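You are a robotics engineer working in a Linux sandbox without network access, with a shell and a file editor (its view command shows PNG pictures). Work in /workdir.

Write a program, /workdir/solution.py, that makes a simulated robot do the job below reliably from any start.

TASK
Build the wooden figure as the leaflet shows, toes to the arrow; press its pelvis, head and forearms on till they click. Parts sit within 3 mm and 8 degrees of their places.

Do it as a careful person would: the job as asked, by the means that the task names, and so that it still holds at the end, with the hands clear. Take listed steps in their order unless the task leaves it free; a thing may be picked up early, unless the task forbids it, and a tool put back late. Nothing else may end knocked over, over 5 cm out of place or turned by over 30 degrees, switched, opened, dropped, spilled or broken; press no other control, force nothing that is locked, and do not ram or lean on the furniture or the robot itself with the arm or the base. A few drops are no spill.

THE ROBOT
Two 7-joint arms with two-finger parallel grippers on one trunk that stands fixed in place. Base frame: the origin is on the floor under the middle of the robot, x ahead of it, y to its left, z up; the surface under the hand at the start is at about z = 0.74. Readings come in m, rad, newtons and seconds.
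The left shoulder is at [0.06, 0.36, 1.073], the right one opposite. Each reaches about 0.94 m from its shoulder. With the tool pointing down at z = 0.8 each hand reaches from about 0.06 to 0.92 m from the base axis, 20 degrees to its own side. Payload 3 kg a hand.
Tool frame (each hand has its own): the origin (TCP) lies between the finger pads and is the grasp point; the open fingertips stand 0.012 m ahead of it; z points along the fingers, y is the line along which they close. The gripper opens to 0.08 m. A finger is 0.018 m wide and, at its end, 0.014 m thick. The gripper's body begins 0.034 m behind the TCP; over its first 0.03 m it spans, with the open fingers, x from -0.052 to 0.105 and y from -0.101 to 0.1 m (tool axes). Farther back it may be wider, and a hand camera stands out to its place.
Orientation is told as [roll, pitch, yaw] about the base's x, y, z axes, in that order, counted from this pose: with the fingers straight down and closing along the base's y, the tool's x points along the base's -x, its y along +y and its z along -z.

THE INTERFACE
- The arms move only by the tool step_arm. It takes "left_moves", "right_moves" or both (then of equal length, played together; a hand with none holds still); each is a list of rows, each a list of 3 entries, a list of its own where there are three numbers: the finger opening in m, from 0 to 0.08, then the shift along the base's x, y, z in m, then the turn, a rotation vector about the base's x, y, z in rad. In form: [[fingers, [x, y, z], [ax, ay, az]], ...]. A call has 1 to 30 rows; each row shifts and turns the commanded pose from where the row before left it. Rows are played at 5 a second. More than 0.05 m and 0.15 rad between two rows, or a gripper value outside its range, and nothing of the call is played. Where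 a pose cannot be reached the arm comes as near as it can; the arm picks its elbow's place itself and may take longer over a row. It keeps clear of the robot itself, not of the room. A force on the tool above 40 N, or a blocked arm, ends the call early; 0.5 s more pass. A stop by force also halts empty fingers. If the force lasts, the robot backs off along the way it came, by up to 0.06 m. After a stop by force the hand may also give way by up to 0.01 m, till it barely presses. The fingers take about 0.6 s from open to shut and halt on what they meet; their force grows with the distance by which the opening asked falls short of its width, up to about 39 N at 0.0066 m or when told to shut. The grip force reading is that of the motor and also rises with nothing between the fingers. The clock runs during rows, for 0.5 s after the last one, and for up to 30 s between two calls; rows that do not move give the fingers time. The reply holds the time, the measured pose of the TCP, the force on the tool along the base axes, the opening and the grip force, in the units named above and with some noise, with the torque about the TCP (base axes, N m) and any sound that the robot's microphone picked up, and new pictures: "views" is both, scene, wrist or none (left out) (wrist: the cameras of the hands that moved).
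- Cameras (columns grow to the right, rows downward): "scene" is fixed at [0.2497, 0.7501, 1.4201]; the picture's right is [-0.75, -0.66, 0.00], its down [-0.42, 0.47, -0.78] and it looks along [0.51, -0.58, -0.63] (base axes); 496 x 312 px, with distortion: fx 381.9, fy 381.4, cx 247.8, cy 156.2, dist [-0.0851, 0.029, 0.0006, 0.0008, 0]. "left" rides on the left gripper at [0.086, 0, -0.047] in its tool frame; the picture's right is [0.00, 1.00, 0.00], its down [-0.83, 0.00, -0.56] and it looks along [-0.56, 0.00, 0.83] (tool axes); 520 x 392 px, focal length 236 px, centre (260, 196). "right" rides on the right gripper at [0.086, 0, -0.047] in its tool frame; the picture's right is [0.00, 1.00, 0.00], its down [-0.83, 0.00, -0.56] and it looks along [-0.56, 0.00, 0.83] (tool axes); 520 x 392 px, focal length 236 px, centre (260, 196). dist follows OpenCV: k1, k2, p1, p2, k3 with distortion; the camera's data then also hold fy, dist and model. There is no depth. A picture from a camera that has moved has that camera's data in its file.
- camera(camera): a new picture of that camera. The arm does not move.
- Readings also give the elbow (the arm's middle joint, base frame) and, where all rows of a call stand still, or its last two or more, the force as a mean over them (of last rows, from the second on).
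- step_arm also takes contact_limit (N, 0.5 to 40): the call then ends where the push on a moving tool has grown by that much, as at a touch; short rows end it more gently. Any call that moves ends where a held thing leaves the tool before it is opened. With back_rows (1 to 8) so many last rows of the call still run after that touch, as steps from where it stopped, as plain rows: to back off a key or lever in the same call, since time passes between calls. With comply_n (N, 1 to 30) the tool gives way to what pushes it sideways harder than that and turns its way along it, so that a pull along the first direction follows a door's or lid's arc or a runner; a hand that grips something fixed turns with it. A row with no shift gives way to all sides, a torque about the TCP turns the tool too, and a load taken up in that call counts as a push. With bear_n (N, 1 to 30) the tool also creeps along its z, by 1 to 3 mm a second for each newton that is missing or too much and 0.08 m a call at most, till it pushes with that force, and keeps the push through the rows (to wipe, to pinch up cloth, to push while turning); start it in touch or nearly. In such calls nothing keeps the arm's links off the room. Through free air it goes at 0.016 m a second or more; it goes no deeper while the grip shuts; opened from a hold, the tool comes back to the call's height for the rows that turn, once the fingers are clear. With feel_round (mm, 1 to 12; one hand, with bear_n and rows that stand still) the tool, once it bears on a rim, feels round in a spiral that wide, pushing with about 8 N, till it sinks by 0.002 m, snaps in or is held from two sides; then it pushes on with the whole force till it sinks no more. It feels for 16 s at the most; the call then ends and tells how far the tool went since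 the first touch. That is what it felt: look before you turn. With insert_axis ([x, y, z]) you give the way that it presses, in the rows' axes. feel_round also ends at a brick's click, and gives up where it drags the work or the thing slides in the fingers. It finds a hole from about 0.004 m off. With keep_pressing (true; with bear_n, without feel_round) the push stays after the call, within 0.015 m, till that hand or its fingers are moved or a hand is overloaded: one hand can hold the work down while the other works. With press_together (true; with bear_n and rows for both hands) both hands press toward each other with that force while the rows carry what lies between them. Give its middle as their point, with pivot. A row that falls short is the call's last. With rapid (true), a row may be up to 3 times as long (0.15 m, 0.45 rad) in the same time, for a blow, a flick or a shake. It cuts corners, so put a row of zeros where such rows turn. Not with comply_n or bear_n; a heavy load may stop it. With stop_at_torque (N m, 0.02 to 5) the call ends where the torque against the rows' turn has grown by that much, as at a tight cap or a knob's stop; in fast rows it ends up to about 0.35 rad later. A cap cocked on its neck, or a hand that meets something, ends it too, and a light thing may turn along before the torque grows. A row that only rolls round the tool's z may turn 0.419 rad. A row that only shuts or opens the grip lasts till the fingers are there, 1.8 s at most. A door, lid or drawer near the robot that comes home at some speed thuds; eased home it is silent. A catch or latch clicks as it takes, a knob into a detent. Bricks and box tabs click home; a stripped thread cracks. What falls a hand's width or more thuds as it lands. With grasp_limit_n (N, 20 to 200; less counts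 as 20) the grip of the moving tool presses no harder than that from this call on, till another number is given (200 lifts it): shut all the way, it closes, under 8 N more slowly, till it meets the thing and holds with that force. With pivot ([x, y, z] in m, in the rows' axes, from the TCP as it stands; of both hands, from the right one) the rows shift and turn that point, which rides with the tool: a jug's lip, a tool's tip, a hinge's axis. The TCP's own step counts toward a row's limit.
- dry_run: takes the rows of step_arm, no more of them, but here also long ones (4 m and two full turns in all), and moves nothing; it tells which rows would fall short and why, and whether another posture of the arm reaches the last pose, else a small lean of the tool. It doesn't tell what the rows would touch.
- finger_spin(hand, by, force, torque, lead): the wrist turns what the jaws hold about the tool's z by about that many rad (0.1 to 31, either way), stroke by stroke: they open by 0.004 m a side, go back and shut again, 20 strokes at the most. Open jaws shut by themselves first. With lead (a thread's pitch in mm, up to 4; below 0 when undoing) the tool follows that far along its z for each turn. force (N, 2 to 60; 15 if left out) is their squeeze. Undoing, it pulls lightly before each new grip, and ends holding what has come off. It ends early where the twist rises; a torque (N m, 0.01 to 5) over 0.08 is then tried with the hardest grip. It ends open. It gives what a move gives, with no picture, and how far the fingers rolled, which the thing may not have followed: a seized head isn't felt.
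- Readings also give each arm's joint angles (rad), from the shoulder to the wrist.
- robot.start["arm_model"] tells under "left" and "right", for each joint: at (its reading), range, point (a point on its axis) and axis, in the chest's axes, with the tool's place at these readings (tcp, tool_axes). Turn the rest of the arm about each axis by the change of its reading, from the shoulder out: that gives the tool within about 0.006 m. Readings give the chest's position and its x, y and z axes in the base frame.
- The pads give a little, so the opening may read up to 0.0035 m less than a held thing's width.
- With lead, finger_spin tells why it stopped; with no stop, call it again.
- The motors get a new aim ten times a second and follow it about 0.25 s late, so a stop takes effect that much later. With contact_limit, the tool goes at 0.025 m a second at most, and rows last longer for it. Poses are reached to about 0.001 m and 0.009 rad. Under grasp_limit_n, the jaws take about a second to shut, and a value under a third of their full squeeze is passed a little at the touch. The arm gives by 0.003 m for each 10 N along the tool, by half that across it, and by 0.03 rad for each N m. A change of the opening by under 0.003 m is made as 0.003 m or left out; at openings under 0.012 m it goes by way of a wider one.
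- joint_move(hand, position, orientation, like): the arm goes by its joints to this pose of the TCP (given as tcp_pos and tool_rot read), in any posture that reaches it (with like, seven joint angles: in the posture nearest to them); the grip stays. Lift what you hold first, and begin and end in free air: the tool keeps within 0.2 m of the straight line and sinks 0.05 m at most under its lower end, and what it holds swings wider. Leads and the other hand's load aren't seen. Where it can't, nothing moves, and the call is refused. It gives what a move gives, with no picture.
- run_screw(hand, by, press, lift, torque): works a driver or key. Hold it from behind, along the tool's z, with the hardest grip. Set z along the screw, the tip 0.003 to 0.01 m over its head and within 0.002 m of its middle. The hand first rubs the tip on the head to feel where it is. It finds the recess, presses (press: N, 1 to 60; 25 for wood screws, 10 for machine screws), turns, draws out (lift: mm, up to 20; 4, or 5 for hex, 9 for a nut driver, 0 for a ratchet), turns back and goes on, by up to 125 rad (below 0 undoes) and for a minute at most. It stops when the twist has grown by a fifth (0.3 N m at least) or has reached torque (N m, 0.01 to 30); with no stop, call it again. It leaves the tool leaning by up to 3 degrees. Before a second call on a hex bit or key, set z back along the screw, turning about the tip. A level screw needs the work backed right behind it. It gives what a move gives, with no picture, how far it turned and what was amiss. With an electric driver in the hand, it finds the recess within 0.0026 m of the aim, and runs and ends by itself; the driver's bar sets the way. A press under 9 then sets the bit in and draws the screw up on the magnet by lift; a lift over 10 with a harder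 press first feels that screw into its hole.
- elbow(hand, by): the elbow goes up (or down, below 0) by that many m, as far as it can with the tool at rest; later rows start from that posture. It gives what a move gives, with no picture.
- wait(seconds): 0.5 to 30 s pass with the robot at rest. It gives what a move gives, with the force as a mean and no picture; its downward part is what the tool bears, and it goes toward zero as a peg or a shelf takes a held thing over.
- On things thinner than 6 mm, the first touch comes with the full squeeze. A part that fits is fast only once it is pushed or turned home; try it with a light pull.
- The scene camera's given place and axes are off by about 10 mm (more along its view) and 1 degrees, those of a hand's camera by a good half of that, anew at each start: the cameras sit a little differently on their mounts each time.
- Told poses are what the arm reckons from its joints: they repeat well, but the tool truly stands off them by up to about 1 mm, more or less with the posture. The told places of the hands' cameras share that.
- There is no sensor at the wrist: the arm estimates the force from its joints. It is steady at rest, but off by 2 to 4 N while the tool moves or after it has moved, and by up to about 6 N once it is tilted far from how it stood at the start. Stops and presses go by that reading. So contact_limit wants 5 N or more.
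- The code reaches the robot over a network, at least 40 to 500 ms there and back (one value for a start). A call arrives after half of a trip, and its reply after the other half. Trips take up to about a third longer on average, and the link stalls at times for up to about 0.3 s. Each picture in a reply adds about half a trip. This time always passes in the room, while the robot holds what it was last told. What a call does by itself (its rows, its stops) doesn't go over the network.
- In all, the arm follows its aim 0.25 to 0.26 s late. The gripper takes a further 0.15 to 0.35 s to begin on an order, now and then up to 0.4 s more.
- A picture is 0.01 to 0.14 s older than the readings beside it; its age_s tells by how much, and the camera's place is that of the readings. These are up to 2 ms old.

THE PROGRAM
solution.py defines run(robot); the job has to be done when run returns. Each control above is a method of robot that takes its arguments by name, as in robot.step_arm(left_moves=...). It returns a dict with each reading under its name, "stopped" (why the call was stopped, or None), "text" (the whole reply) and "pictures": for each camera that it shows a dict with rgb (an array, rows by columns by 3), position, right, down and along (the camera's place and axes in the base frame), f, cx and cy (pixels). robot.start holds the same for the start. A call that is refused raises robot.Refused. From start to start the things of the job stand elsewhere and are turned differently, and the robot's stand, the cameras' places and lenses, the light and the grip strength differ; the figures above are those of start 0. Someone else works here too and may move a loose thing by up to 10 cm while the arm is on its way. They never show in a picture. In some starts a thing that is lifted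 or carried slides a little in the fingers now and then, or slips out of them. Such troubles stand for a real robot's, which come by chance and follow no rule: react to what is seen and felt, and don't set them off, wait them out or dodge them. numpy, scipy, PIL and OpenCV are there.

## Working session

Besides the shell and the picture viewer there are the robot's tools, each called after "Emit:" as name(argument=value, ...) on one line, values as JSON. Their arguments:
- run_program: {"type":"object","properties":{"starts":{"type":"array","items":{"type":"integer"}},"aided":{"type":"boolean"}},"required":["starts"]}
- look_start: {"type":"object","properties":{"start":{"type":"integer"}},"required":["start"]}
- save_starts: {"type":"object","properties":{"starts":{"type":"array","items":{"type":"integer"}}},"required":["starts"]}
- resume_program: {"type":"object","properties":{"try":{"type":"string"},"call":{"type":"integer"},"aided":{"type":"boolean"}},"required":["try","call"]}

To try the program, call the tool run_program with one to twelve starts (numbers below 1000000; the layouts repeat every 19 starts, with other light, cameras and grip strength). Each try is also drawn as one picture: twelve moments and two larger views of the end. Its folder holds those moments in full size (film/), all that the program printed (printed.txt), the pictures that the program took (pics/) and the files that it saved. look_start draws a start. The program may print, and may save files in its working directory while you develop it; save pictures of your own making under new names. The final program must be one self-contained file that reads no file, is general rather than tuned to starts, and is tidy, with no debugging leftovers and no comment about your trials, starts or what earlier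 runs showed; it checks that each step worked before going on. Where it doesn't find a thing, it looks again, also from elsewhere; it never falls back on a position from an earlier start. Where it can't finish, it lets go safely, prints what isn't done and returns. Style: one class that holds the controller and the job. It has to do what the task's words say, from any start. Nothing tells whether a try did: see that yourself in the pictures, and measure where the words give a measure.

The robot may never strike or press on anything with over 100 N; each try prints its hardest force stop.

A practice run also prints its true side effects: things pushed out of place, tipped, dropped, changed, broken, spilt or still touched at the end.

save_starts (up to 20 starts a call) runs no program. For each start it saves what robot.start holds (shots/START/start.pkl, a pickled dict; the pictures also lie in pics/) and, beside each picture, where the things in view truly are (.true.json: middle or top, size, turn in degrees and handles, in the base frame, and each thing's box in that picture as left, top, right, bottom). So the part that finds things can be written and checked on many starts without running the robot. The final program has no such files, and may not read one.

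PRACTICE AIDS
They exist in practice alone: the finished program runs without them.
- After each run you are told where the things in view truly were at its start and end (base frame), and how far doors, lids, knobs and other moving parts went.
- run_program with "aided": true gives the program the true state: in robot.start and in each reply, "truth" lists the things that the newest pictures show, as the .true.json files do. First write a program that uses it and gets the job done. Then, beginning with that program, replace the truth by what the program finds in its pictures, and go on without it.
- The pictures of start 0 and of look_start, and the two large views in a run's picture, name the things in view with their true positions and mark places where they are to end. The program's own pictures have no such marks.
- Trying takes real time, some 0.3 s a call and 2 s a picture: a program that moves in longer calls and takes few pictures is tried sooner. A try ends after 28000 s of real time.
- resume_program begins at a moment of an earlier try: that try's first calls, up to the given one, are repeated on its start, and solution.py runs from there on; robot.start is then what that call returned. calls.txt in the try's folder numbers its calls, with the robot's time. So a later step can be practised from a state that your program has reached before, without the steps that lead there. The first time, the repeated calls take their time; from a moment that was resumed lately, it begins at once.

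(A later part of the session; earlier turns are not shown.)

```bash
cd /workdir; cat dev/vision.py dev/find.py
```

```text
from motion import *
import cv2
from scipy.optimize import least_squares

FINGER = 6


def told_camera(picture):
    axes = np.column_stack([picture["right"], picture["down"], picture["along"]])
    return pose(picture["position"], Rotation.from_matrix(axes).as_matrix())


def nudged(T, change):
    """A pose shifted and turned in its own axes."""
    return T @ pose(change[:3], Rotation.from_rotvec(change[3:6]).as_matrix())


def project(view, points):
    """Pixel places and depths of points."""
    local = (points - view.T[:3, 3]) @ view.T[:3, :3]
    return local[..., :2] / np.maximum(local[..., 2:], 0.005) * view.f + view.centre, local[..., 2]


def rays_of(view, pixels):
    return np.column_stack([(pixels - view.centre) / view.f, np.ones(len(pixels))]) @ view.T[:3, :3].T


def on_level(view, pixels, z):
    rays = rays_of(view, pixels)
    return view.T[:3, 3] + rays * ((z - view.T[2, 3]) / rays[:, 2:])


def sample(image, pixels):
    pixels = pixels.astype(np.float32)
    return cv2.remap(image, pixels[..., 0], pixels[..., 1], cv2.INTER_LINEAR)


def in_picture(view, pixels, border=2):
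    return ((pixels > border) & (pixels < 2 * view.centre - border)).all(-1)


def colours(rgb):
    """Masks of the table's wood, the boards' blue and pale paper or wall."""
    red, green, blue = np.moveaxis(cv2.GaussianBlur(rgb.astype(np.float32), (0, 0), 1.2) + 1, 2, 0)
    table = (blue < 0.55 * red) & (green > 0.5 * red) & (green < 0.95 * red) & (red > 25)
    board = (red < 0.85 * blue) & (blue > 25)
    return table, board, ~table & ~board & (green > 55) & (blue > 0.7 * red)


def table_matches(views, search):
    """Pixel pairs of the same spots of table grain in pairs of views."""
    cell, half = 0.001, 18
    middle = np.median([on_level(view, view.centre[None], TABLE)[0] for view in views], 0)
    steps = np.arange(-300, 300) * cell
    grid = block(middle[0] + steps, middle[1] + steps, [TABLE]).reshape(600, 600, 3)
    grains, masks, matches = [], [], []
    for view in views:
        pixels, depth = project(view, grid)
        grain = sample(np.log(view.rgb[..., :2].mean(2, dtype=np.float32) + 10), pixels)
        mask = sample(colours(view.rgb)[0].astype(np.uint8), pixels)
        mask *= (depth > 0) & (np.linalg.norm(grid - view.T[:3, 3], axis=2) < 0.52)
        grains.append((cv2.GaussianBlur(grain, (0, 0), 0.8) - cv2.GaussianBlur(grain, (0, 0), 4)) * cv2.erode(mask, np.ones((5, 5))))
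        masks.append(mask.astype(np.float32))
    reach = half + search
    for i, j in itertools.combinations(range(len(views)), 2):
        shared, found = cv2.blur(masks[i] * masks[j], (2 * half + 1,) * 2) > 0.93, []
        for r, c in itertools.product(range(reach, 600 - reach, 30), repeat=2):
            if not shared[r, c]:
                continue
            score = cv2.matchTemplate(grains[j][r - reach:r + reach + 1, c - reach:c + reach + 1],
                                      grains[i][r - half:r + half + 1, c - half:c + half + 1], cv2.TM_CCOEFF_NORMED)
            _, best, _, (b, a) = cv2.minMaxLoc(score)
            if best < 0.5 or min(a, b) < 1 or max(a, b) >= 2 * search:
                continue
            s = score[a - 1:a + 2, b - 1:b + 2]
            mixed = (s[2, 2] + s[0, 0] - s[0, 2] - s[2, 0]) / 4
            curve = [[s[0, 1] + s[2, 1] - 2 * best, mixed], [mixed, s[1, 0] + s[1, 2] - 2 * best]]
            if np.linalg.det(curve) > 1e-5:
                fine = np.linalg.solve(curve, [(s[0, 1] - s[2, 1]) / 2, (s[1, 0] - s[1, 2]) / 2])
                if abs(fine).max() <= 1:
                    found.append((grid[r, c], grid[r, c] + cell * np.append(fine + [a - search, b - search], 0)))
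        if found:
            here, there = np.swapaxes(found, 0, 1)
            matches.append((views[i], project(views[i], here)[0], views[j], project(views[j], there)[0]))
    return matches


def calibrate(views):
    """The error of a hand camera's mount, from the table's grain in several views; and the misfit that is left."""
    error = np.zeros(7)

    def misfit(error):
        for view in views:
            view.T = nudged(view.told, error)
        level = TABLE + error[6]
        apart = [(on_level(a, here, level) - on_level(b, there, level))[:, :2].ravel() for a, here, b, there in matches]
        return 1000 * np.concatenate(apart + [np.full(30, 0.3 * error[6])])

    for search, scales in ((24, (5, 1.5, 0.5)), (6, (0.4,)), (3, (0.3,))):
        matches = table_matches(views, search)
        for scale in scales:
            error = least_squares(misfit, error, loss="cauchy", f_scale=scale, x_scale=0.001).x
        left = misfit(error)[:-30]
    return error[:6], np.median(abs(left)) / 1000 if len(left) > 200 else np.inf


def finger_pieces(opening):
    """The fingers as they hide things from their own camera, a little enlarged."""
    pieces = []
    for side, w in itertools.product((1, -1), [opening * 500]):
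        pad = block([-10.5, 10.5], [side * (w - 1), side * (w + 15)], [-10, 13])
        stem = np.vstack([block([-10.5, 10.5], [side * (w + 4), side * (w + 16)], [-8]),
                          block([-13, 13], [side * (w + 10), side * (w + 30)], [-36])])
        pieces += [convex(FINGER, pad), convex(FINGER, stem)]
    return pieces


def clear_mask(view):
    """Where the fingers and their load leave the picture free."""
    clear = np.ones(view.rgb.shape[:2], np.uint8)
    for pieces, T in view.hand:
        for piece in pieces:
            cv2.fillConvexPoly(clear, cv2.convexHull(project(view, apply(T, piece.corners))[0].astype(np.int32)), 0)
    return clear


def cast(view, pixels, bodies):
    """The material met first at each pixel, the number of its body and its depth; bodies are (pieces, pose)."""
    rays, eye = rays_of(view, pixels), view.T[:3, 3]
    nearest, material, owner = np.full(len(rays), np.inf), np.zeros(len(rays), int), np.full(len(rays), -1)
    axis = unit(rays.mean(0))
    spread = np.arccos((unit(rays) @ axis).min().clip(-1, 1))
    for number, (pieces, T) in enumerate(bodies):
        for piece in pieces:
            to_centre = apply(T, piece.centre) - eye
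            distance = np.linalg.norm(to_centre)
            if np.arccos(np.clip(to_centre @ axis / distance, -1, 1)) < spread + np.arcsin(min(piece.radius / distance, 1)):
                depth = pierce(piece, T, eye, rays)
                first = depth < nearest
                nearest[first], material[first], owner[first] = depth[first], piece.material, number
    return material, owner, nearest


def outline(view, pieces, T, others):
    """Points (in the body's frame) on the visible outlines of a body, with their normals in the picture and materials."""
    points, normals, materials = [], [], []
    for piece in pieces:
        pixels, depth = project(view, apply(T, piece.corners))
        if depth.min() < 0.012:
            continue
        order = cv2.convexHull(pixels.astype(np.float32), returnPoints=False)[:, 0]
        order = np.append(order, order[0])
        edges = np.diff(pixels[order], axis=0)
        run = np.append(0, np.cumsum(np.linalg.norm(edges, axis=1)))
        count = int(np.clip(run[-1] / (1.5 if piece.material == HOLE else 3), 8, 120))
        places = (np.arange(count) + 0.5) * run[-1] / count
        which = np.searchsorted(run, places) - 1
        share = ((places - run[which]) / (run[which + 1] - run[which]))[:, None]
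        points.append(piece.corners[order[which]] * (1 - share) + piece.corners[order[which + 1]] * share)
        normals.append(unit(edges[which, ::-1] * [1, -1]))
        materials.append(np.full(count, piece.material))
    if not points:
        return np.zeros((0, 3)), np.zeros((0, 2)), np.zeros(0, int)
    points, normals, materials = np.vstack(points), np.vstack(normals), np.concatenate(materials)
    pixels = project(view, apply(T, points))[0]
    met, owner, _ = cast(view, np.vstack([pixels - 0.4 * normals, pixels + 1.5 * normals]),
                      [(pieces, T)] + view.hand + others)
    inside, outside = met.reshape(2, -1)
    keep = (inside == materials) & (owner[:len(points)] == 0) & (outside != materials) & (outside != FINGER)
    keep &= in_picture(view, pixels) & ~((materials == WOOD) & (outside == HOLE))
    return points[keep], normals[keep], materials[keep]


def find_edges(view, pixels, normals, materials, reach):
    """How far along each normal its material ends in the picture, and how clearly."""
    offsets = np.arange(-np.ceil(reach) - 2, np.ceil(reach) + 2.1, 0.5)
    lines = pixels[:, None] + offsets[:, None] * normals[:, None]
    profile = np.zeros(lines.shape[:2], np.float32)
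    for material in np.unique(materials):
        chosen = materials == material
        profile[chosen] = sample(view.maps[material], lines[chosen]) / 255
    fall, places = np.maximum(-np.diff(profile), 0), offsets[1:] - 0.25
    smooth = cv2.blur(fall, (5, 1))
    peak = places[(smooth * np.exp(-(places / reach) ** 2)).argmax(1)]
    fall = fall * (abs(places - peak[:, None]) < 2.1)
    clarity = fall.sum(1)
    return (fall * places).sum(1) / (clarity + 1e-6), clarity * (clarity > 0.2)


def fit(kind, T, views, others, slack, turn_slack, axes=np.eye(3), search=0.005, riding=False):
    """Move a body from pose T till its outlines lie on those in the views.

    slack and turn_slack tell how far it may be off along and about the given axes. A riding body's pose is told
    in the tool's frame. Gives the pose, the share of the outline that was found, and the outline's length.
    """
    pieces, start = SHAPES[kind].pieces, T
    middle = pieces[0].centre
    spread = np.concatenate([np.broadcast_to(slack, 3), np.broadcast_to(turn_slack, 3)])
    both = np.kron(np.eye(2), axes)
    prior = both @ np.diag(spread ** -2.0) @ both.T
    share = count = 0
    for width in (search, search, max(0.5 * search, 0.0015), 0.0015, 0.001):
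        seen = []
        for view in views:
            carrier = view.tool if riding else np.eye(4)
            points, normals, materials = outline(view, pieces, carrier @ T, others)
            if len(points):
                pixels, depth = project(view, apply(carrier @ T, points))
                reach = np.clip(width * view.f / depth.mean(), 2.0, 25.0)
                offset, clarity = find_edges(view, pixels, normals, materials, reach)
                seen.append((view, carrier, points, normals, (pixels * normals).sum(1) + offset, clarity, reach))
        if not seen:
            return T, 0.0, 0
        for _ in range(3):
            centre = apply(T, middle)
            moved = np.concatenate([centre - apply(start, middle), gap(start, T)[1]])
            H, g, found = prior.copy(), -prior @ moved, []
            for view, carrier, points, normals, edge, clarity, reach in seen:
                placed = apply(T, points)
                pixels, depth = project(view, apply(carrier, placed))
                slope = np.column_stack([normals * view.f, -((pixels - view.centre) * normals).sum(1)]) / depth[:, None]
                slope = slope @ view.T[:3, :3].T @ carrier[:3, :3]
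                J = np.hstack([slope, np.cross(placed - centre, slope)])
                error = edge - (pixels * normals).sum(1)
                weight = clarity ** 2 / (1 + (error / (0.45 * reach)) ** 2) / 1.2 ** 2
                H, g = H + J.T @ (J * weight[:, None]), g + J.T @ (weight * error)
                found.append((clarity > 0) & (abs(error) < 1.0 + 0.0005 * view.f / depth))
            change = np.linalg.solve(H, g)
            T = pose(centre + change[:3]) @ turn(change[3:], 1) @ pose(-centre) @ T
        found = np.concatenate(found)
        share, count = found.mean(), len(found)
    return T, share, count
from vision import *
from scipy import ndimage
from scipy.optimize import linear_sum_assignment

STOCK = ["foot", "foot", "shin", "shin", "knee", "knee", "thigh", "thigh", "pelvis", "waist", "chest", "neck", "head",
         "upper arm", "upper arm", "forearm", "forearm"]
UPWARD = {"foot": (Z, -Z, X, -X), "shin": (Z, -Z, Y), "knee": (Z, Y, Y + Z), "thigh": (Z, -Z, Y), "pelvis": (Z, Y),
          "waist": (Z, Y, Y + Z), "chest": (Z, -Z, Y), "neck": (Z, Y), "head": (Z, Y), "upper arm": (Z, Y),
          "forearm": (Z, Y, X)}


def share_seen(views, masks, points, reach=0.6):
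    """For a grid of points, the mean of the views' masks (0 to 255) where they show them, and how many do."""
    total, count = np.zeros((2,) + points.shape[:2], np.float32)
    for view, mask in zip(views, masks):
        pixels, depth = project(view, points)
        seen = sample(view.clear, pixels) * (depth > 0.02) * (depth < reach)
        total += seen * sample(mask, pixels).astype(np.float32) / 255
        count += seen
    return total / np.maximum(count, 1), count


def level_grid(xs, ys, z):
    return block(xs, ys, [z]).reshape(len(xs), len(ys), 3)


def regions(mask, grid, least):
    """Corner points, on the grid, of the mask's regions of more than so many cells; the largest first."""
    mask = cv2.morphologyEx(mask.astype(np.uint8), cv2.MORPH_OPEN, np.ones((7, 7)))
    contours = sorted(cv2.findContours(mask, cv2.RETR_EXTERNAL, cv2.CHAIN_APPROX_SIMPLE)[0], key=cv2.contourArea)[::-1]
    return [grid[c[:, 0, 1], c[:, 0, 0], :2].astype(np.float32) for c in contours if cv2.contourArea(c) > least]


def find_scenery(views):
    """The table's edges, the peg boards (pose and half sizes) and points on the leaflet's easel."""
    xs, ys = np.arange(0.2, 1.35, 0.002), np.arange(-0.85, 0.7, 0.002)
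    grid = level_grid(xs, ys, (TABLE + BOARD) / 2)
    masks = np.array([colours(view.rgb) for view in views], np.uint8) * 255
    table, board, paper = [share_seen(views, masks[:, k], grid, 0.9)[0] > 0.6 for k in range(3)]
    across, along = xs[table[:, abs(ys) < 0.45].mean(1) > 0.25], ys[table.mean(0) > 0.15]
    front, back, right = across.min(), across.max(), along.min()
    inside = (grid[..., 0] > front) & (grid[..., 0] < back) & (grid[..., 1] > right)
    boards = []
    for region in regions(board & inside, grid, 3000):
        middle, size, angle = cv2.minAreaRect(region)
        boards.append((pose([*middle, BOARD]) @ turn(Z, np.radians(angle)), np.array(size) / 2 + 0.003))
    easel = [np.zeros((0, 3))]
    for region in regions(paper & inside, grid, 8000)[:1]:
        corners = cv2.approxPolyDP(cv2.convexHull(region), 0.008, True)[:, 0]
        edges = np.roll(corners, -1, 0) - corners
        lower = edges[:, 1].argmin()
        T = frame([*corners[lower], TABLE], Z, [*edges[lower], 0])
        points = block(np.arange(-0.01, np.linalg.norm(edges[lower]) + 0.015, 0.008), np.arange(0, 0.24, 0.008), np.arange(0, 0.26, 0.008))
        top = np.minimum(2.0 * points[:, 1] + 0.008, 0.25)
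        shell = (points[:, 2] > top - 0.016) | (points[:, 0] == points[0, 0]) | (points[:, 0] == points[-1, 0])
        easel.append(apply(T, points[shell & (points[:, 2] <= top)]))
    return (front, back, right), boards, np.vstack(easel)


def find_pegs(views, boards):
    """Places on the boards where something small stands out in all views."""
    marks, pegs = [], []
    for view in views:
        light = (45 * np.log(cv2.GaussianBlur(view.rgb[..., 2].astype(np.float32), (0, 0), 0.6) + 10)).astype(np.uint8)
        marks.append(cv2.multiply(cv2.absdiff(light, cv2.medianBlur(light, 11)), 20))
    for T, half in boards:
        grid = apply(T, level_grid(*[np.arange(0.01 - h, h - 0.01, 0.001) for h in half], 0.002))
        mark = cv2.GaussianBlur(share_seen(views, marks, grid, 0.45)[0], (0, 0), 1)
        pegs += list(grid[(mark > 0.33) & (mark == ndimage.maximum_filter(mark, 21))])
    return pegs


def nearest_views(views, point, count):
    """The views that show a point best, from ways that differ."""
    seen = []
    for view in views:
        pixels, depth = project(view, point + 0.015 * np.vstack([X, -X, Y, -Y]))
        if depth.min() > 0.03 and in_picture(view, pixels).all() and sample(view.clear, pixels[None]).all():
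            seen.append(view)
    lines = np.array([view.T[:3, 3] - point for view in seen]).reshape(-1, 3)
    cost, chosen = np.linalg.norm(lines, axis=1), []
    for _ in range(min(count, len(seen))):
        chosen.append(seen[cost.argmin()])
        best = cost.argmin()
        cost = cost * (1 + 0.5 * np.exp(-(np.linalg.norm(unit(lines) - unit(lines[best]), axis=1) / 0.3) ** 2))
        cost[best] = np.inf
    return chosen


def judge(views, middle, radius, step, others):
    """A function that tells how much more of the views (in square mm each) a body near the middle would explain."""
    samples = []
    for view in views:
        centre, depth = project(view, middle)
        steps = np.arange(-radius, radius, step) * view.f / depth
        pixels = block(centre[0] + steps, centre[1] + steps, [0])[:, :2] + 0.3 * np.outer(np.tile(steps, len(steps)), [0.1, 0])
        pixels = pixels[in_picture(view, pixels)]
        if len(pixels):
            belief = np.array([sample(layer, pixels[None])[0] for layer in view.maps]) / 255
            belief = np.vstack([belief, np.full(len(pixels), 0.5)])
            material, _, depth = cast(view, pixels, others + view.hand)
            samples.append((view.T[:3, 3], rays_of(view, pixels), belief, material, depth))

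    def gain(kind, T):
        total = 0.0
        for eye, rays, belief, before, nearest in samples:
            after = before
            for piece in SHAPES[kind].pieces:
                depth = pierce(piece, T, eye, rays)
                after, nearest = np.where(depth < nearest, piece.material, after), np.minimum(depth, nearest)
            changed = np.nonzero(after != before)[0]
            total += (belief[after[changed], changed] - belief[before[changed], changed]).sum()
            total += (2 * belief[HOLE, after == HOLE] - 1).sum()
        return total * (1000 * step) ** 2 / max(len(samples), 1)

    return gain


def resting(kind, upward, heading, place):
    """The pose in which a part rests at a place with the given way of its own pointing up."""
    R = turn(Z, heading) @ inv(frame([0, 0, 0], upward, -Y if abs(unit(upward)[2]) > 0.9 else Z))
    middle = apply(R, SHAPES[kind].middle)
    return shifted(R, place - [middle[0], middle[1], apply(R, SHAPES[kind].skin)[:, 2].min()])


def guesses(kind, place, heading, headings=4):
    """Poses in which a part may rest at a place, where the wood that was seen stretches along heading."""
    for upward in UPWARD[kind]:
        on_end = abs(unit(upward)[2]) > 0.9
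        count = 1 if on_end and kind not in ("foot", "chest", "pelvis", "forearm") else 8 if kind in ("knee", "waist", "neck") else headings
        for k in range(count):
            yield resting(kind, upward, heading + 2 * np.pi * k / count, place)


def identify(views, cloud, kinds, boards, others, expected=()):
    """For a cloud of wooden points, each kind's best pose there and how well it explains the views."""
    middle = cloud.mean(0)
    views = nearest_views(views, middle, 4) or views
    others = [(pieces, T) for pieces, T in others if np.linalg.norm(T[:2, 3] - middle[:2]) < 0.2]
    radius = np.linalg.norm(cloud - middle, axis=1).max() + 0.015
    rough, fine = judge(views, middle, radius, radius / 20, others), judge(views, middle, radius, radius / 40, others)
    tree = cKDTree(cloud[:, :2])
    thickest = cloud[max(tree.query_ball_point(cloud[:, :2], 0.018), key=len)]
    trials = [(rough(kind, T), kind, T) for kind, T in expected]
    for points in [cloud, thickest] if np.linalg.norm((thickest.mean(0) - middle)[:2]) > 0.005 else [cloud]:
        stretch = np.linalg.eigh(np.cov(points[:, :2].T))[1][:, 1]
        place = np.append(points.mean(0)[:2], BOARD if board_distance(boards, points.mean(0)) < 0 else TABLE)
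        trials += [(rough(kind, T), kind, T) for kind in kinds for T in guesses(kind, place, np.arctan2(stretch[1], stretch[0]))]
    trials.sort(key=lambda trial: -trial[0])
    found, tried = {}, []
    for score, kind, T in trials:
        if score > 0.55 * trials[0][0] > 0 and tried.count(kind) < 4 and len(tried) < 10:
            tried.append(kind)
            T = fit(kind, T, views, others, *leeway(T), search=0.006)[0]
            score = fine(kind, T) * (1.03 if T[2, 2] > 0.99 else 1.0)
            found[kind] = max(found.get(kind, (-np.inf, T)), (score, T), key=lambda result: result[0])
    return found


def leeway(T):
    """How far a resting part's guessed pose may be off: little in height and tilt where it stands on end."""
    return ([0.004, 0.004, 0.001], [0.003, 0.003, 0.4]) if abs(T[2, 2]) > 0.995 else ([0.004, 0.004, 0.003], 0.25)


def wooden_clouds(views, boards, low, high, bodies):
    """Clouds of points in a stretch of the table that look wooden in all views and belong to no known body."""
    xs, ys, zs = np.arange(low[0], high[0], 0.004), np.arange(low[1], high[1], 0.004), TABLE + np.arange(0.005, 0.08, 0.006)
    points = block(xs, ys, zs).reshape(len(xs), -1, 3)
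    share, count = share_seen(views, [view.maps[WOOD] for view in views], points, 0.55)
    solid = (share > 0.72) & (count >= 2)
    free = ~((board_distance(boards, points[solid]) < 0) & (points[solid][:, 2] < BOARD))
    for pieces, T in bodies:
        for piece in pieces:
            free &= (apply(inv(T), points[solid]) @ piece.faces[:, :3].T + piece.faces[:, 3]).max(1) > 0.005
    solid[solid] = free
    labels, count = ndimage.label(solid.reshape(len(xs), len(ys), -1))
    labels, points = labels[labels > 0], points[solid]
    return [cloud for cloud in (points[labels == k + 1] for k in range(count)) if len(cloud) >= 10 and cloud[:, 2].min() < TABLE + 0.04]


def find_parts(views, kinds, boards, low, high, bodies):
    """The loose parts, out of the given kinds, that the views show in a stretch of the table: (kind, pose) pairs."""
    kinds, found = list(kinds), []
    while kinds:
        known = bodies + [(SHAPES[kind].pieces, T) for kind, T in found]
        results = [identify(views, cloud, set(kinds), boards, known) for cloud in wooden_clouds(views, boards, low, high, known)]
        scores = np.array([[max(result.get(kind, (0,))[0], 0) for kind in kinds] for result in results]).reshape(-1, len(kinds))
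        new = [(kinds[k], results[n][kinds[k]][1]) for n, k in zip(*linear_sum_assignment(-scores))
               if scores[n, k] > 0.35e6 * SHAPES[kinds[k]].volume ** (2 / 3)]
        if not new:
            break
        for kind, _ in new:
            kinds.remove(kind)
        found += new
    return found


def find_base(views):
    """The pose of the figure's base, or None."""
    grid = level_grid(np.arange(0.25, 1.05, 0.004), np.arange(-0.65, 0.65, 0.004), TABLE + 0.022)
    share, count = share_seen(views, [cv2.add(view.maps[DISC], view.maps[PRINT]) for view in views], grid)
    disc = cv2.getStructuringElement(cv2.MORPH_ELLIPSE, (35, 35)).astype(np.float32)
    match = cv2.filter2D(share * (count > 0), -1, disc / disc.sum())
    if match.max() < 0.5:
        return None
    middle = grid[np.unravel_index(match.argmax(), match.shape)]
    views = nearest_views(views, middle, 4)
    gain = judge(views, middle, 0.06, 0.003, [])
    T = max((pose([*middle[:2], TABLE]) @ turn(Z, yaw) for yaw in np.arange(0, 2 * np.pi, np.pi / 12)), key=lambda T: gain("base", T))
    T, share, _ = fit("base", T, views, [], [0.005, 0.005, 0.001], [0.003, 0.003, 0.2], search=0.008)
    return T if share > 0.4 else None
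```

```bash
cd /workdir; cat dev/sight.py dev/harness.py dev/data.py dev/net.py
```

```text
from find import *
from net import segment

SURVEY = [((0.40, 0.38, 1.07), (0.58, 0.38), (1, 0)), ((0.36, 0.12, 1.07), (0.50, 0.12), (1, 0.3)),
          ((0.58, 0.04, 1.12), (0.60, 0.28), (0.4, 1)), ((0.58, 0.12, 1.13), (0.74, 0.06), (1, -0.4)),
          ((0.70, 0.20, 1.11), (0.84, 0.10), (1, -0.8)), ((0.66, 0.34, 1.11), (0.79, 0.36), (1, 0.1)),
          ((0.56, 0.44, 1.10), (0.62, 0.24), (0.2, -1)), ((0.56, 0.28, 1.12), (0.52, 0.30), (1, 0.2))]


def new_part(kind, T):
    return SimpleNamespace(identity=object(), kind=kind, T=T, mounted=False)


def placed(part):
    return SHAPES[part.kind].pieces, part.T


class Sight(Motion):
    # ---- seeing ----

    def bodies(self, *ignored):
        second_hand = [(SHAPES[part.kind].pieces, self.tool(hand) @ part.grip) for hand, part in self.held.items()
                       if part and part not in ignored]
        return [placed(part) for part in self.standing(*ignored)] + second_hand

    def look(self, hand, *goals):
        """Take a picture, after a short move if there is a goal; what the hand holds is measured in it."""
        reply = self.slide(hand, *goals, views="wrist") if goals else self.fingers(hand, self.opening[hand], 1, views="wrist")
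        if reply["stopped"]:
            raise Stuck("the hand was stopped on its way")
        picture = reply["pictures"][hand]
        view = SimpleNamespace(rgb=picture["rgb"], maps=segment(picture["rgb"]), told=told_camera(picture), f=picture["f"],
                               centre=np.array([picture["cx"], picture["cy"]]) - 0.5, tool=self.tool(hand))
        view.T = nudged(view.told, self.mount_error[hand])
        view.hand = [(finger_pieces(self.width(hand)), view.tool)]
        part = self.held[hand]
        if part:
            self.measure_grip(hand, view)
            view.hand.append((SHAPES[part.kind].pieces, view.tool @ part.grip))
        view.clear = clear_mask(view)
        return view

    def measure_grip(self, hand, view):
        """Find how the held part sits in the fingers. Its distance from the camera is kept unless it has slid."""
        part = self.held[hand]
        if self.width(hand) < 0.003:
            raise Stuck(f"the {part.kind} has slipped out")
        middle, others = SHAPES[part.kind].middle, self.bodies(part)
        axes = frame([0, 0, 0], apply(part.grip, middle) - MOUNT[:3, 3], Y)[:3, :3]
        T, share, _ = fit(part.kind, part.grip, [view], others, [0.002, 0.002, 0.0002], 0.02, axes, 0.004, riding=True)
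        slid = abs((apply(T, middle) - apply(part.grip, middle)) @ axes[:, 1]) > 0.0012
        if slid or share < 0.75:
            starts = [shifted(part.grip, -drop * view.tool[2, :3] * [1, 0, 1]) for drop in (0, 0.006, 0.012)]
            T, share, _ = max((fit(part.kind, start, [view], others, [0.002, 0.005, 0.004], 0.15, axes, 0.008, riding=True)
                               for start in starts), key=lambda result: result[1] * result[2])
        if share < 0.45:
            raise Stuck(f"the {part.kind} doesn't sit in the fingers as it should")
        part.grip = T

    def overview(self, hand):
        """Views of the table's half on a hand's side."""
        views, mirror = [], np.array([1, HANDS[hand], 1])
        for eye, at, heading in SURVEY:
            for aside in ((0, 0, 0), (-0.04, 0, 0.07), (-0.08, 0.03, 0.14)):
                goal = aimed((np.add(eye, aside) + self.random.uniform(-0.008, 0.008, 3)) * mirror,
                             np.append(at, TABLE) * mirror, np.append(heading, 0) * mirror)
                if self.gripper_room([goal], OPEN, self.obstacles())[0] > 0.025:
                    try:
                        self.travel(hand, goal)
                    except Stuck:
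                        continue
                    views.append(self.look(hand))
                    break
        return views

    def explore(self):
        """Calibrate the hands' cameras and map the table."""
        views = []
        for hand in HANDS:
            seen = self.overview(hand)
            self.mount_error[hand], misfit = calibrate(seen)
            if misfit > 0.001:
                seen += self.overview(hand)
                self.mount_error[hand], misfit = calibrate(seen)
            views += seen
        (self.front, self.back, self.end), self.boards, easel = find_scenery(views)
        self.take_stock(views)
        pegs = find_pegs(views, self.boards)
        taken = cKDTree(self.obstacles()[len(self.fixtures):, :2])
        pegs = [peg for peg in pegs if taken.query(peg[:2])[0] > 0.004]
        pegs += [part.T[:3, 3] for part in self.standing() if part.T[2, 2] > 0.99 and board_distance(self.boards, part.T[:3, 3]) < 0]
        self.fixtures = np.vstack([easel] + [block([x - 0.001, x + 0.001], [y - 0.001, y + 0.001], BOARD + np.array([0.003, 0.008]))
                                             for x, y, _ in pegs])

    def take_stock(self, views):
        """Find the figure and all loose parts anew."""
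        if not self.parts:
            self.parts = [new_part(kind, None) for kind in ["base"] + STOCK]
            self.parts[0].mounted = True
        base = self.parts[0]
        if base not in self.held.values():
            T = find_base(views)
            if T is not None and base.T is not None:
                self.move_figure(T @ inv(base.T))
            base.T = base.T if T is None else T
        loose = [part for part in self.parts if not part.mounted and part not in self.held.values()]
        for part in loose:
            part.T = None
        found = find_parts(views, [part.kind for part in loose], self.boards, (self.front, self.end), (self.back, 0.7), self.bodies())
        for kind, T in found:
            next(part for part in loose if part.kind == kind and part.T is None).T = T

    def search(self):
        self.take_stock([view for hand in HANDS for view in self.overview(hand)])

    def move_figure(self, change):
        for part in self.parts:
            if part.mounted:
                part.T = change @ part.T

    def recognise(self, part, views):
        """Measure a loose part in close views; it may turn out to be of another kind, or to be gone."""
        others, kind = self.bodies(part), part.kind
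        skin = apply(part.T, SHAPES[kind].pieces[0].corners)
        rivals = [p for p in self.parts if not p.mounted and p not in self.held.values()
                  and 0.55 < SHAPES[p.kind].volume / SHAPES[kind].volume < 1.8]
        found = identify(views, apply(part.T, SHAPES[kind].skin), {p.kind for p in rivals}, self.boards, others, [(kind, part.T)])
        best = max(found, key=lambda k: found[k][0] * (1.03 if k == kind else 1), default=None)
        if best is not None:
            T, share, _ = fit(best, found[best][1], views, others, *leeway(found[best][1]), search=0.002)
        if best is None or share < 0.55:
            part.T = None
            raise Stuck(f"the {kind} is not where it was")
        part.T = T
        if best != kind:
            next(p for p in rivals if p.kind == best).kind, part.kind = kind, best
            raise Stuck(f"what looked like the {kind} is the {best}")

    def measure_mounted(self, part, views):
        """Measure the base or a mounted part in close views; the whole figure is taken to have shifted with it."""
        others, middle = self.bodies(part, *self.held.values()), SHAPES[part.kind].middle
        slack = ([0.003, 0.003, 0.001], [0.004, 0.004, 0.05]) if part.kind == "base" else ([0.003, 0.003, 0.0015], [0.02, 0.02, 0.08])
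        T, share, count = fit(part.kind, part.T, views, others, *slack, search=0.006)
        if share < 0.5 or count < 20:
            self.figure_in_doubt = True
            raise Stuck(f"the figure's {part.kind} is not where it was")
        change = pose((apply(T, middle) - apply(part.T, middle)) * [1, 1, 0])
        if part.kind == "base":
            change = pose(T[:3, 3] * [1, 1, 0]) @ turn(Z, gap(part.T, T)[1][2]) @ pose(-part.T[:3, 3] * [1, 1, 0])
        self.move_figure(change)
        part.T = T
"""dev wrapper: logs everything, saves views"""
import sys, time, pickle, traceback, builtins
import job, sight, find, motion
from job import *
np.set_printoptions(precision=1,suppress=True,linewidth=200)
NAMES={'figure base':'base','figure foot':'foot','figure shin':'shin','knee ball':'knee','figure thigh':'thigh','waist ball':'waist','figure chest':'chest','figure neck':'neck','upper arm':'upper arm','figure pelvis':'pelvis','figure head':'head','figure forearm':'forearm'}
def log(*a):
    with open('out.txt','a') as f: builtins.print(*a,file=f)
mm=lambda v:np.asarray(v)*1000
def stuck_init(self,*a): Exception.__init__(self,*a); log('!! STUCK',*a,'@',traceback.extract_stack()[-2].name)
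Stuck.__init__=stuck_init
_fit=sight.fit; LAST={}
def fit_spy(*a,**k): r=_fit(*a,**k); LAST['fit']=r; return r
sight.fit=job.fit=fit_spy
class Dev(Job):
    def __init__(s,robot):
        super().__init__(robot); s.n=0; s.nv=0; s.vf=open('views.pkl','wb'); s.t0=time.time()
    def call(s,control,**a):
        r=super().call(control,**a); s.n+=1
        ex=[l for l in r['text'].split('\n') if not l.startswith(('left_','right_','time','chest','stop'))]
        hs=[h for h in HANDS if h+'_moves' in a or a.get('hand')==h]
        if r['stopped'] or ex or a.get('contact_limit',0)>20:
            log(f"   c{s.n} {control} lim={a.get('contact_limit')}",r['stopped'],ex,*[f"{h[0]} F{np.array(r[h+'_contact_force'])} p{mm(r[h+'_tcp_pos'])}" for h in hs])
        return r
    def look(s,hand,*g):
        LAST['view']=None
        try: return super().look(hand,*g)
        finally:
            p=s.state['pictures'].get(hand)
            if p is not None:
                part=s.held[hand]; pickle.dump(dict(png=cv2.imencode('.png',p['rgb'])[1],told=told_camera(p),err=s.mount_error[hand],f=p['f'],centre=np.array([p['cx'],p['cy']])-0.5,tool=s.tool(hand),width=s.width(hand),side=hand,call=s.n,
                    held=(part.kind,part.grip) if part else None,bodies=[(q.kind,q.T) for q in s.standing()],boards=s.boards,truth=s.state.get('truth')),s.vf); s.vf.flush(); s.nv+=1
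    def terr(s,part,T=None):
        T=part.T if T is None else T
        c=np.vstack([p.corners for p in SHAPES[part.kind].pieces]); c=apply(T,(c.min(0)+c.max(0))/2)
        ts=[t for t in s.state.get('truth') or [] if NAMES.get(t['name'])==part.kind]
        if not ts: return ''
        t=min(ts,key=lambda t:np.linalg.norm(c-t['centre'])); return f"err{mm(c-t['centre'])} tilt{np.degrees(np.arccos(T[2,2].clip(-1,1))):.0f}/{t['tilt']} yaw{np.degrees(np.arctan2(T[1,0],T[0,0])):.0f}/{t['yaw']:.0f}"
    def measure_grip(s,hand,view):
        p=s.held[hand]; g=p.grip; super().measure_grip(hand,view); m=SHAPES[p.kind].middle; d=mm(apply(p.grip,m)-apply(g,m)); a=np.degrees(gap(g,p.grip)[1])
        if abs(d).max()>0.35 or abs(a).max()>0.7 or LAST['fit'][1]<0.8: log(f'   v{s.nv} grip {p.kind} d{d} a{a} sh{LAST["fit"][1]:.2f}/{LAST["fit"][2]}',s.terr(p,view.tool@p.grip))
    def measure_mounted(s,p,views):
        g=p.T
        try: super().measure_mounted(p,views)
        finally: log(f'   v{s.nv-1} carrier {p.kind} d{mm(p.T[:3,3]-g[:3,3])} a{np.degrees(gap(g,p.T)[1])} sh{LAST["fit"][1]:.2f}/{LAST["fit"][2]}',s.terr(p))
    def recognise(s,p,views):
        g=p.T; super().recognise(p,views); m=SHAPES[p.kind].middle; log(f'   v{s.nv-1} see {p.kind} d{mm(apply(p.T,m)-apply(g,m))} sh{LAST["fit"][1]:.2f}/{LAST["fit"][2]}',s.terr(p))
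    def take_stock(s,views):
        super().take_stock(views); log(f'v{s.nv} stock missing',[p.kind for p in s.parts if p.T is None],'lying',[p.kind for p in s.standing() if p.T[2,2]<0.95 and not p.mounted])
    def explore(s):
        super().explore(); log('scene',np.round([s.front,s.back,s.end],2).tolist(),len(s.boards),*[mm(e) for e in s.mount_error.values()])
        pickle.dump({k:getattr(s,k) for k in ('parts','boards','fixtures','front','back','end','mount_error')}|{'start':{k:v for k,v in s.robot.start.items() if k!='pictures'}},open('scene.pkl','wb'))
    def pick(s,plan):
        g=plan.grasp; log(f'c{s.n} t{s.state["time"]:.0f}/{time.time()-s.t0:.0f} pick {plan.part.kind} {plan.hand} at{mm(plan.part.T[:3,3])} tilt{np.degrees(np.arccos(-g.tool[2,2].clip(-1,1))):.0f} open{mm(g.opening-g.width):.0f} cost{plan.cost:.1f}'); super().pick(plan)
    def put_down(s,hand,goals):
        p=s.held[hand]; super().put_down(hand,goals); log(f'   put {p.kind} at{mm(p.T[:3,3])} z{p.T[2,2]:.2f}')
    def over_seat(s,hand,seat):
        r=super().over_seat(hand,seat); log(f'   v{s.nv-1} c{s.n} over seat {mm(r)} pin{mm(seat.pin):.0f} F{np.array(s.state[hand+"_contact_force"])}'); return r
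    def foot_angle(s,foot,seat):
        a=super().foot_angle(foot,seat); log(f'   v{s.nv-1} foot angle {np.degrees(a):.1f} sh{LAST["fit"][1]:.2f}',s.terr(foot)); return a
def run(robot):
    d=Dev(robot)
    try: d.build(); builtins.print('done',d.n,d.nv,d.state['time'])
    except Exception as e: log(traceback.format_exc()[-900:]); builtins.print('failed',repr(e))
from find import *
from collect import unpack,NAMES
import pickle,glob,os,sys,time
np.set_printoptions(precision=2,suppress=True,linewidth=200)
def mkview(r,hand,err=np.zeros(6)):
    p=r['pictures'][hand]; told=told_camera(p)
    v=SimpleNamespace(side=hand,rgb=p['rgb'],told=told,T=nudged(told,err),f=p['f'],centre=np.array([p['cx'],p['cy']])-0.5,
        tool=pose(r[hand+'_tcp_pos'],Rotation.from_euler('xyz',r[hand+'_tool_rot']).as_matrix()@TOOL_DOWN),fingers=finger_pieces(r[hand+'_grip_width'])); v.hand=[(v.fingers,v.tool)]; return v
def load(d):
    """views (survey flagged) and truth of a collection run"""
    old=not os.path.exists(d+'/data.pkl')
    L=pickle.load(open(d+('/log.pkl' if old else '/data.pkl'),'rb'))
    if not old: L=[unpack(r) for r in L]
    V=[mkview(r,h) for r in L[1:] for h in r['pictures']]
    ns=16 if old else 12 if '009_' in d else 14 if '010_' in d else 16
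    for i,v in enumerate(V): v.survey=i<ns
    cf=d+'/cal.pkl'
    if not os.path.exists(cf):
        t=time.time(); c={h:calibrate([v for v in V if v.survey and v.side==h]) for h in HANDS}; pickle.dump(c,open(cf,'wb'))
        print(d,round(time.time()-t,1),*[f'{c[h][0]*1000} {c[h][1]*1000:.2f}' for h in HANDS])
    c=pickle.load(open(cf,'rb'))
    for v in V: v.T=nudged(v.told,c[v.side][0])
    truth={}
    for r in L:
        for t in r.get('truth',[]):
            k=next((k for k in truth if k[0]==t['name'] and np.linalg.norm(np.subtract(k[1],t['centre']))<0.004),(t['name'],tuple(t['centre']))); truth[k]=t
    return V,list(truth.values())
NAMES['figure forearm']='forearm'
def truth_pose(t):
    k=NAMES[t['name']]; R=turn(Z,np.radians(t['yaw'])); c=np.array(t['centre'])
    z=TABLE+(0.008 if t['foot_top_z'][0]>0.744 else 0)
    T=pose([c[0],c[1],z])@R
    if k=='foot': T=T@pose([0,0.0125,0])
    return k,T
RUNS=sorted(glob.glob('/workdir/runs/006_*')+glob.glob('/workdir/runs/009_*')+glob.glob('/workdir/runs/010_*'))
COL=np.array([[0,0,0],[0,255,0],[255,0,0],[0,255,255],[255,0,255],[0,0,255],[255,255,0]])
def overlay(v,bodies,sc=3,box=None):
    im=v.rgb; x0,y0,x1,y1=box or (0,0,520,392)
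    im=cv2.resize(im[y0:y1,x0:x1],None,fx=sc,fy=sc,interpolation=cv2.INTER_CUBIC)
    for i,(k,T) in enumerate(bodies):
        p,n,m=outline(v,SHAPES[k].pieces,T,[(SHAPES[a].pieces,b) for j,(a,b) in enumerate(bodies) if j!=i])
        for uv,mm in zip(project(v,apply(T,p))[0],m):
            u=((uv-[x0,y0]+0.5)*sc).astype(int); cv2.rectangle(im,tuple(u-1),tuple(u),tuple(int(c) for c in COL[mm]),-1)
    return im[...,::-1]
def seg(V,net):
    import train
    P=pickle.load(open(net,'rb'))
    for v in V:
        p=train.segment(P,v.rgb); p[WOOD]+=p[HOLE]; v.maps=(p*255).clip(0,255).astype(np.uint8); v.clear=clear_mask(v)
if __name__=='__main__':
    for d in RUNS: load(d)
import pickle, numpy as np, train
P=pickle.load(open('/workdir/dev/net.pkl','rb'))
def segment(rgb):
    p=train.segment(P,rgb); p[1]+=p[2]; return (p*255).clip(0,255).astype(np.uint8)
```

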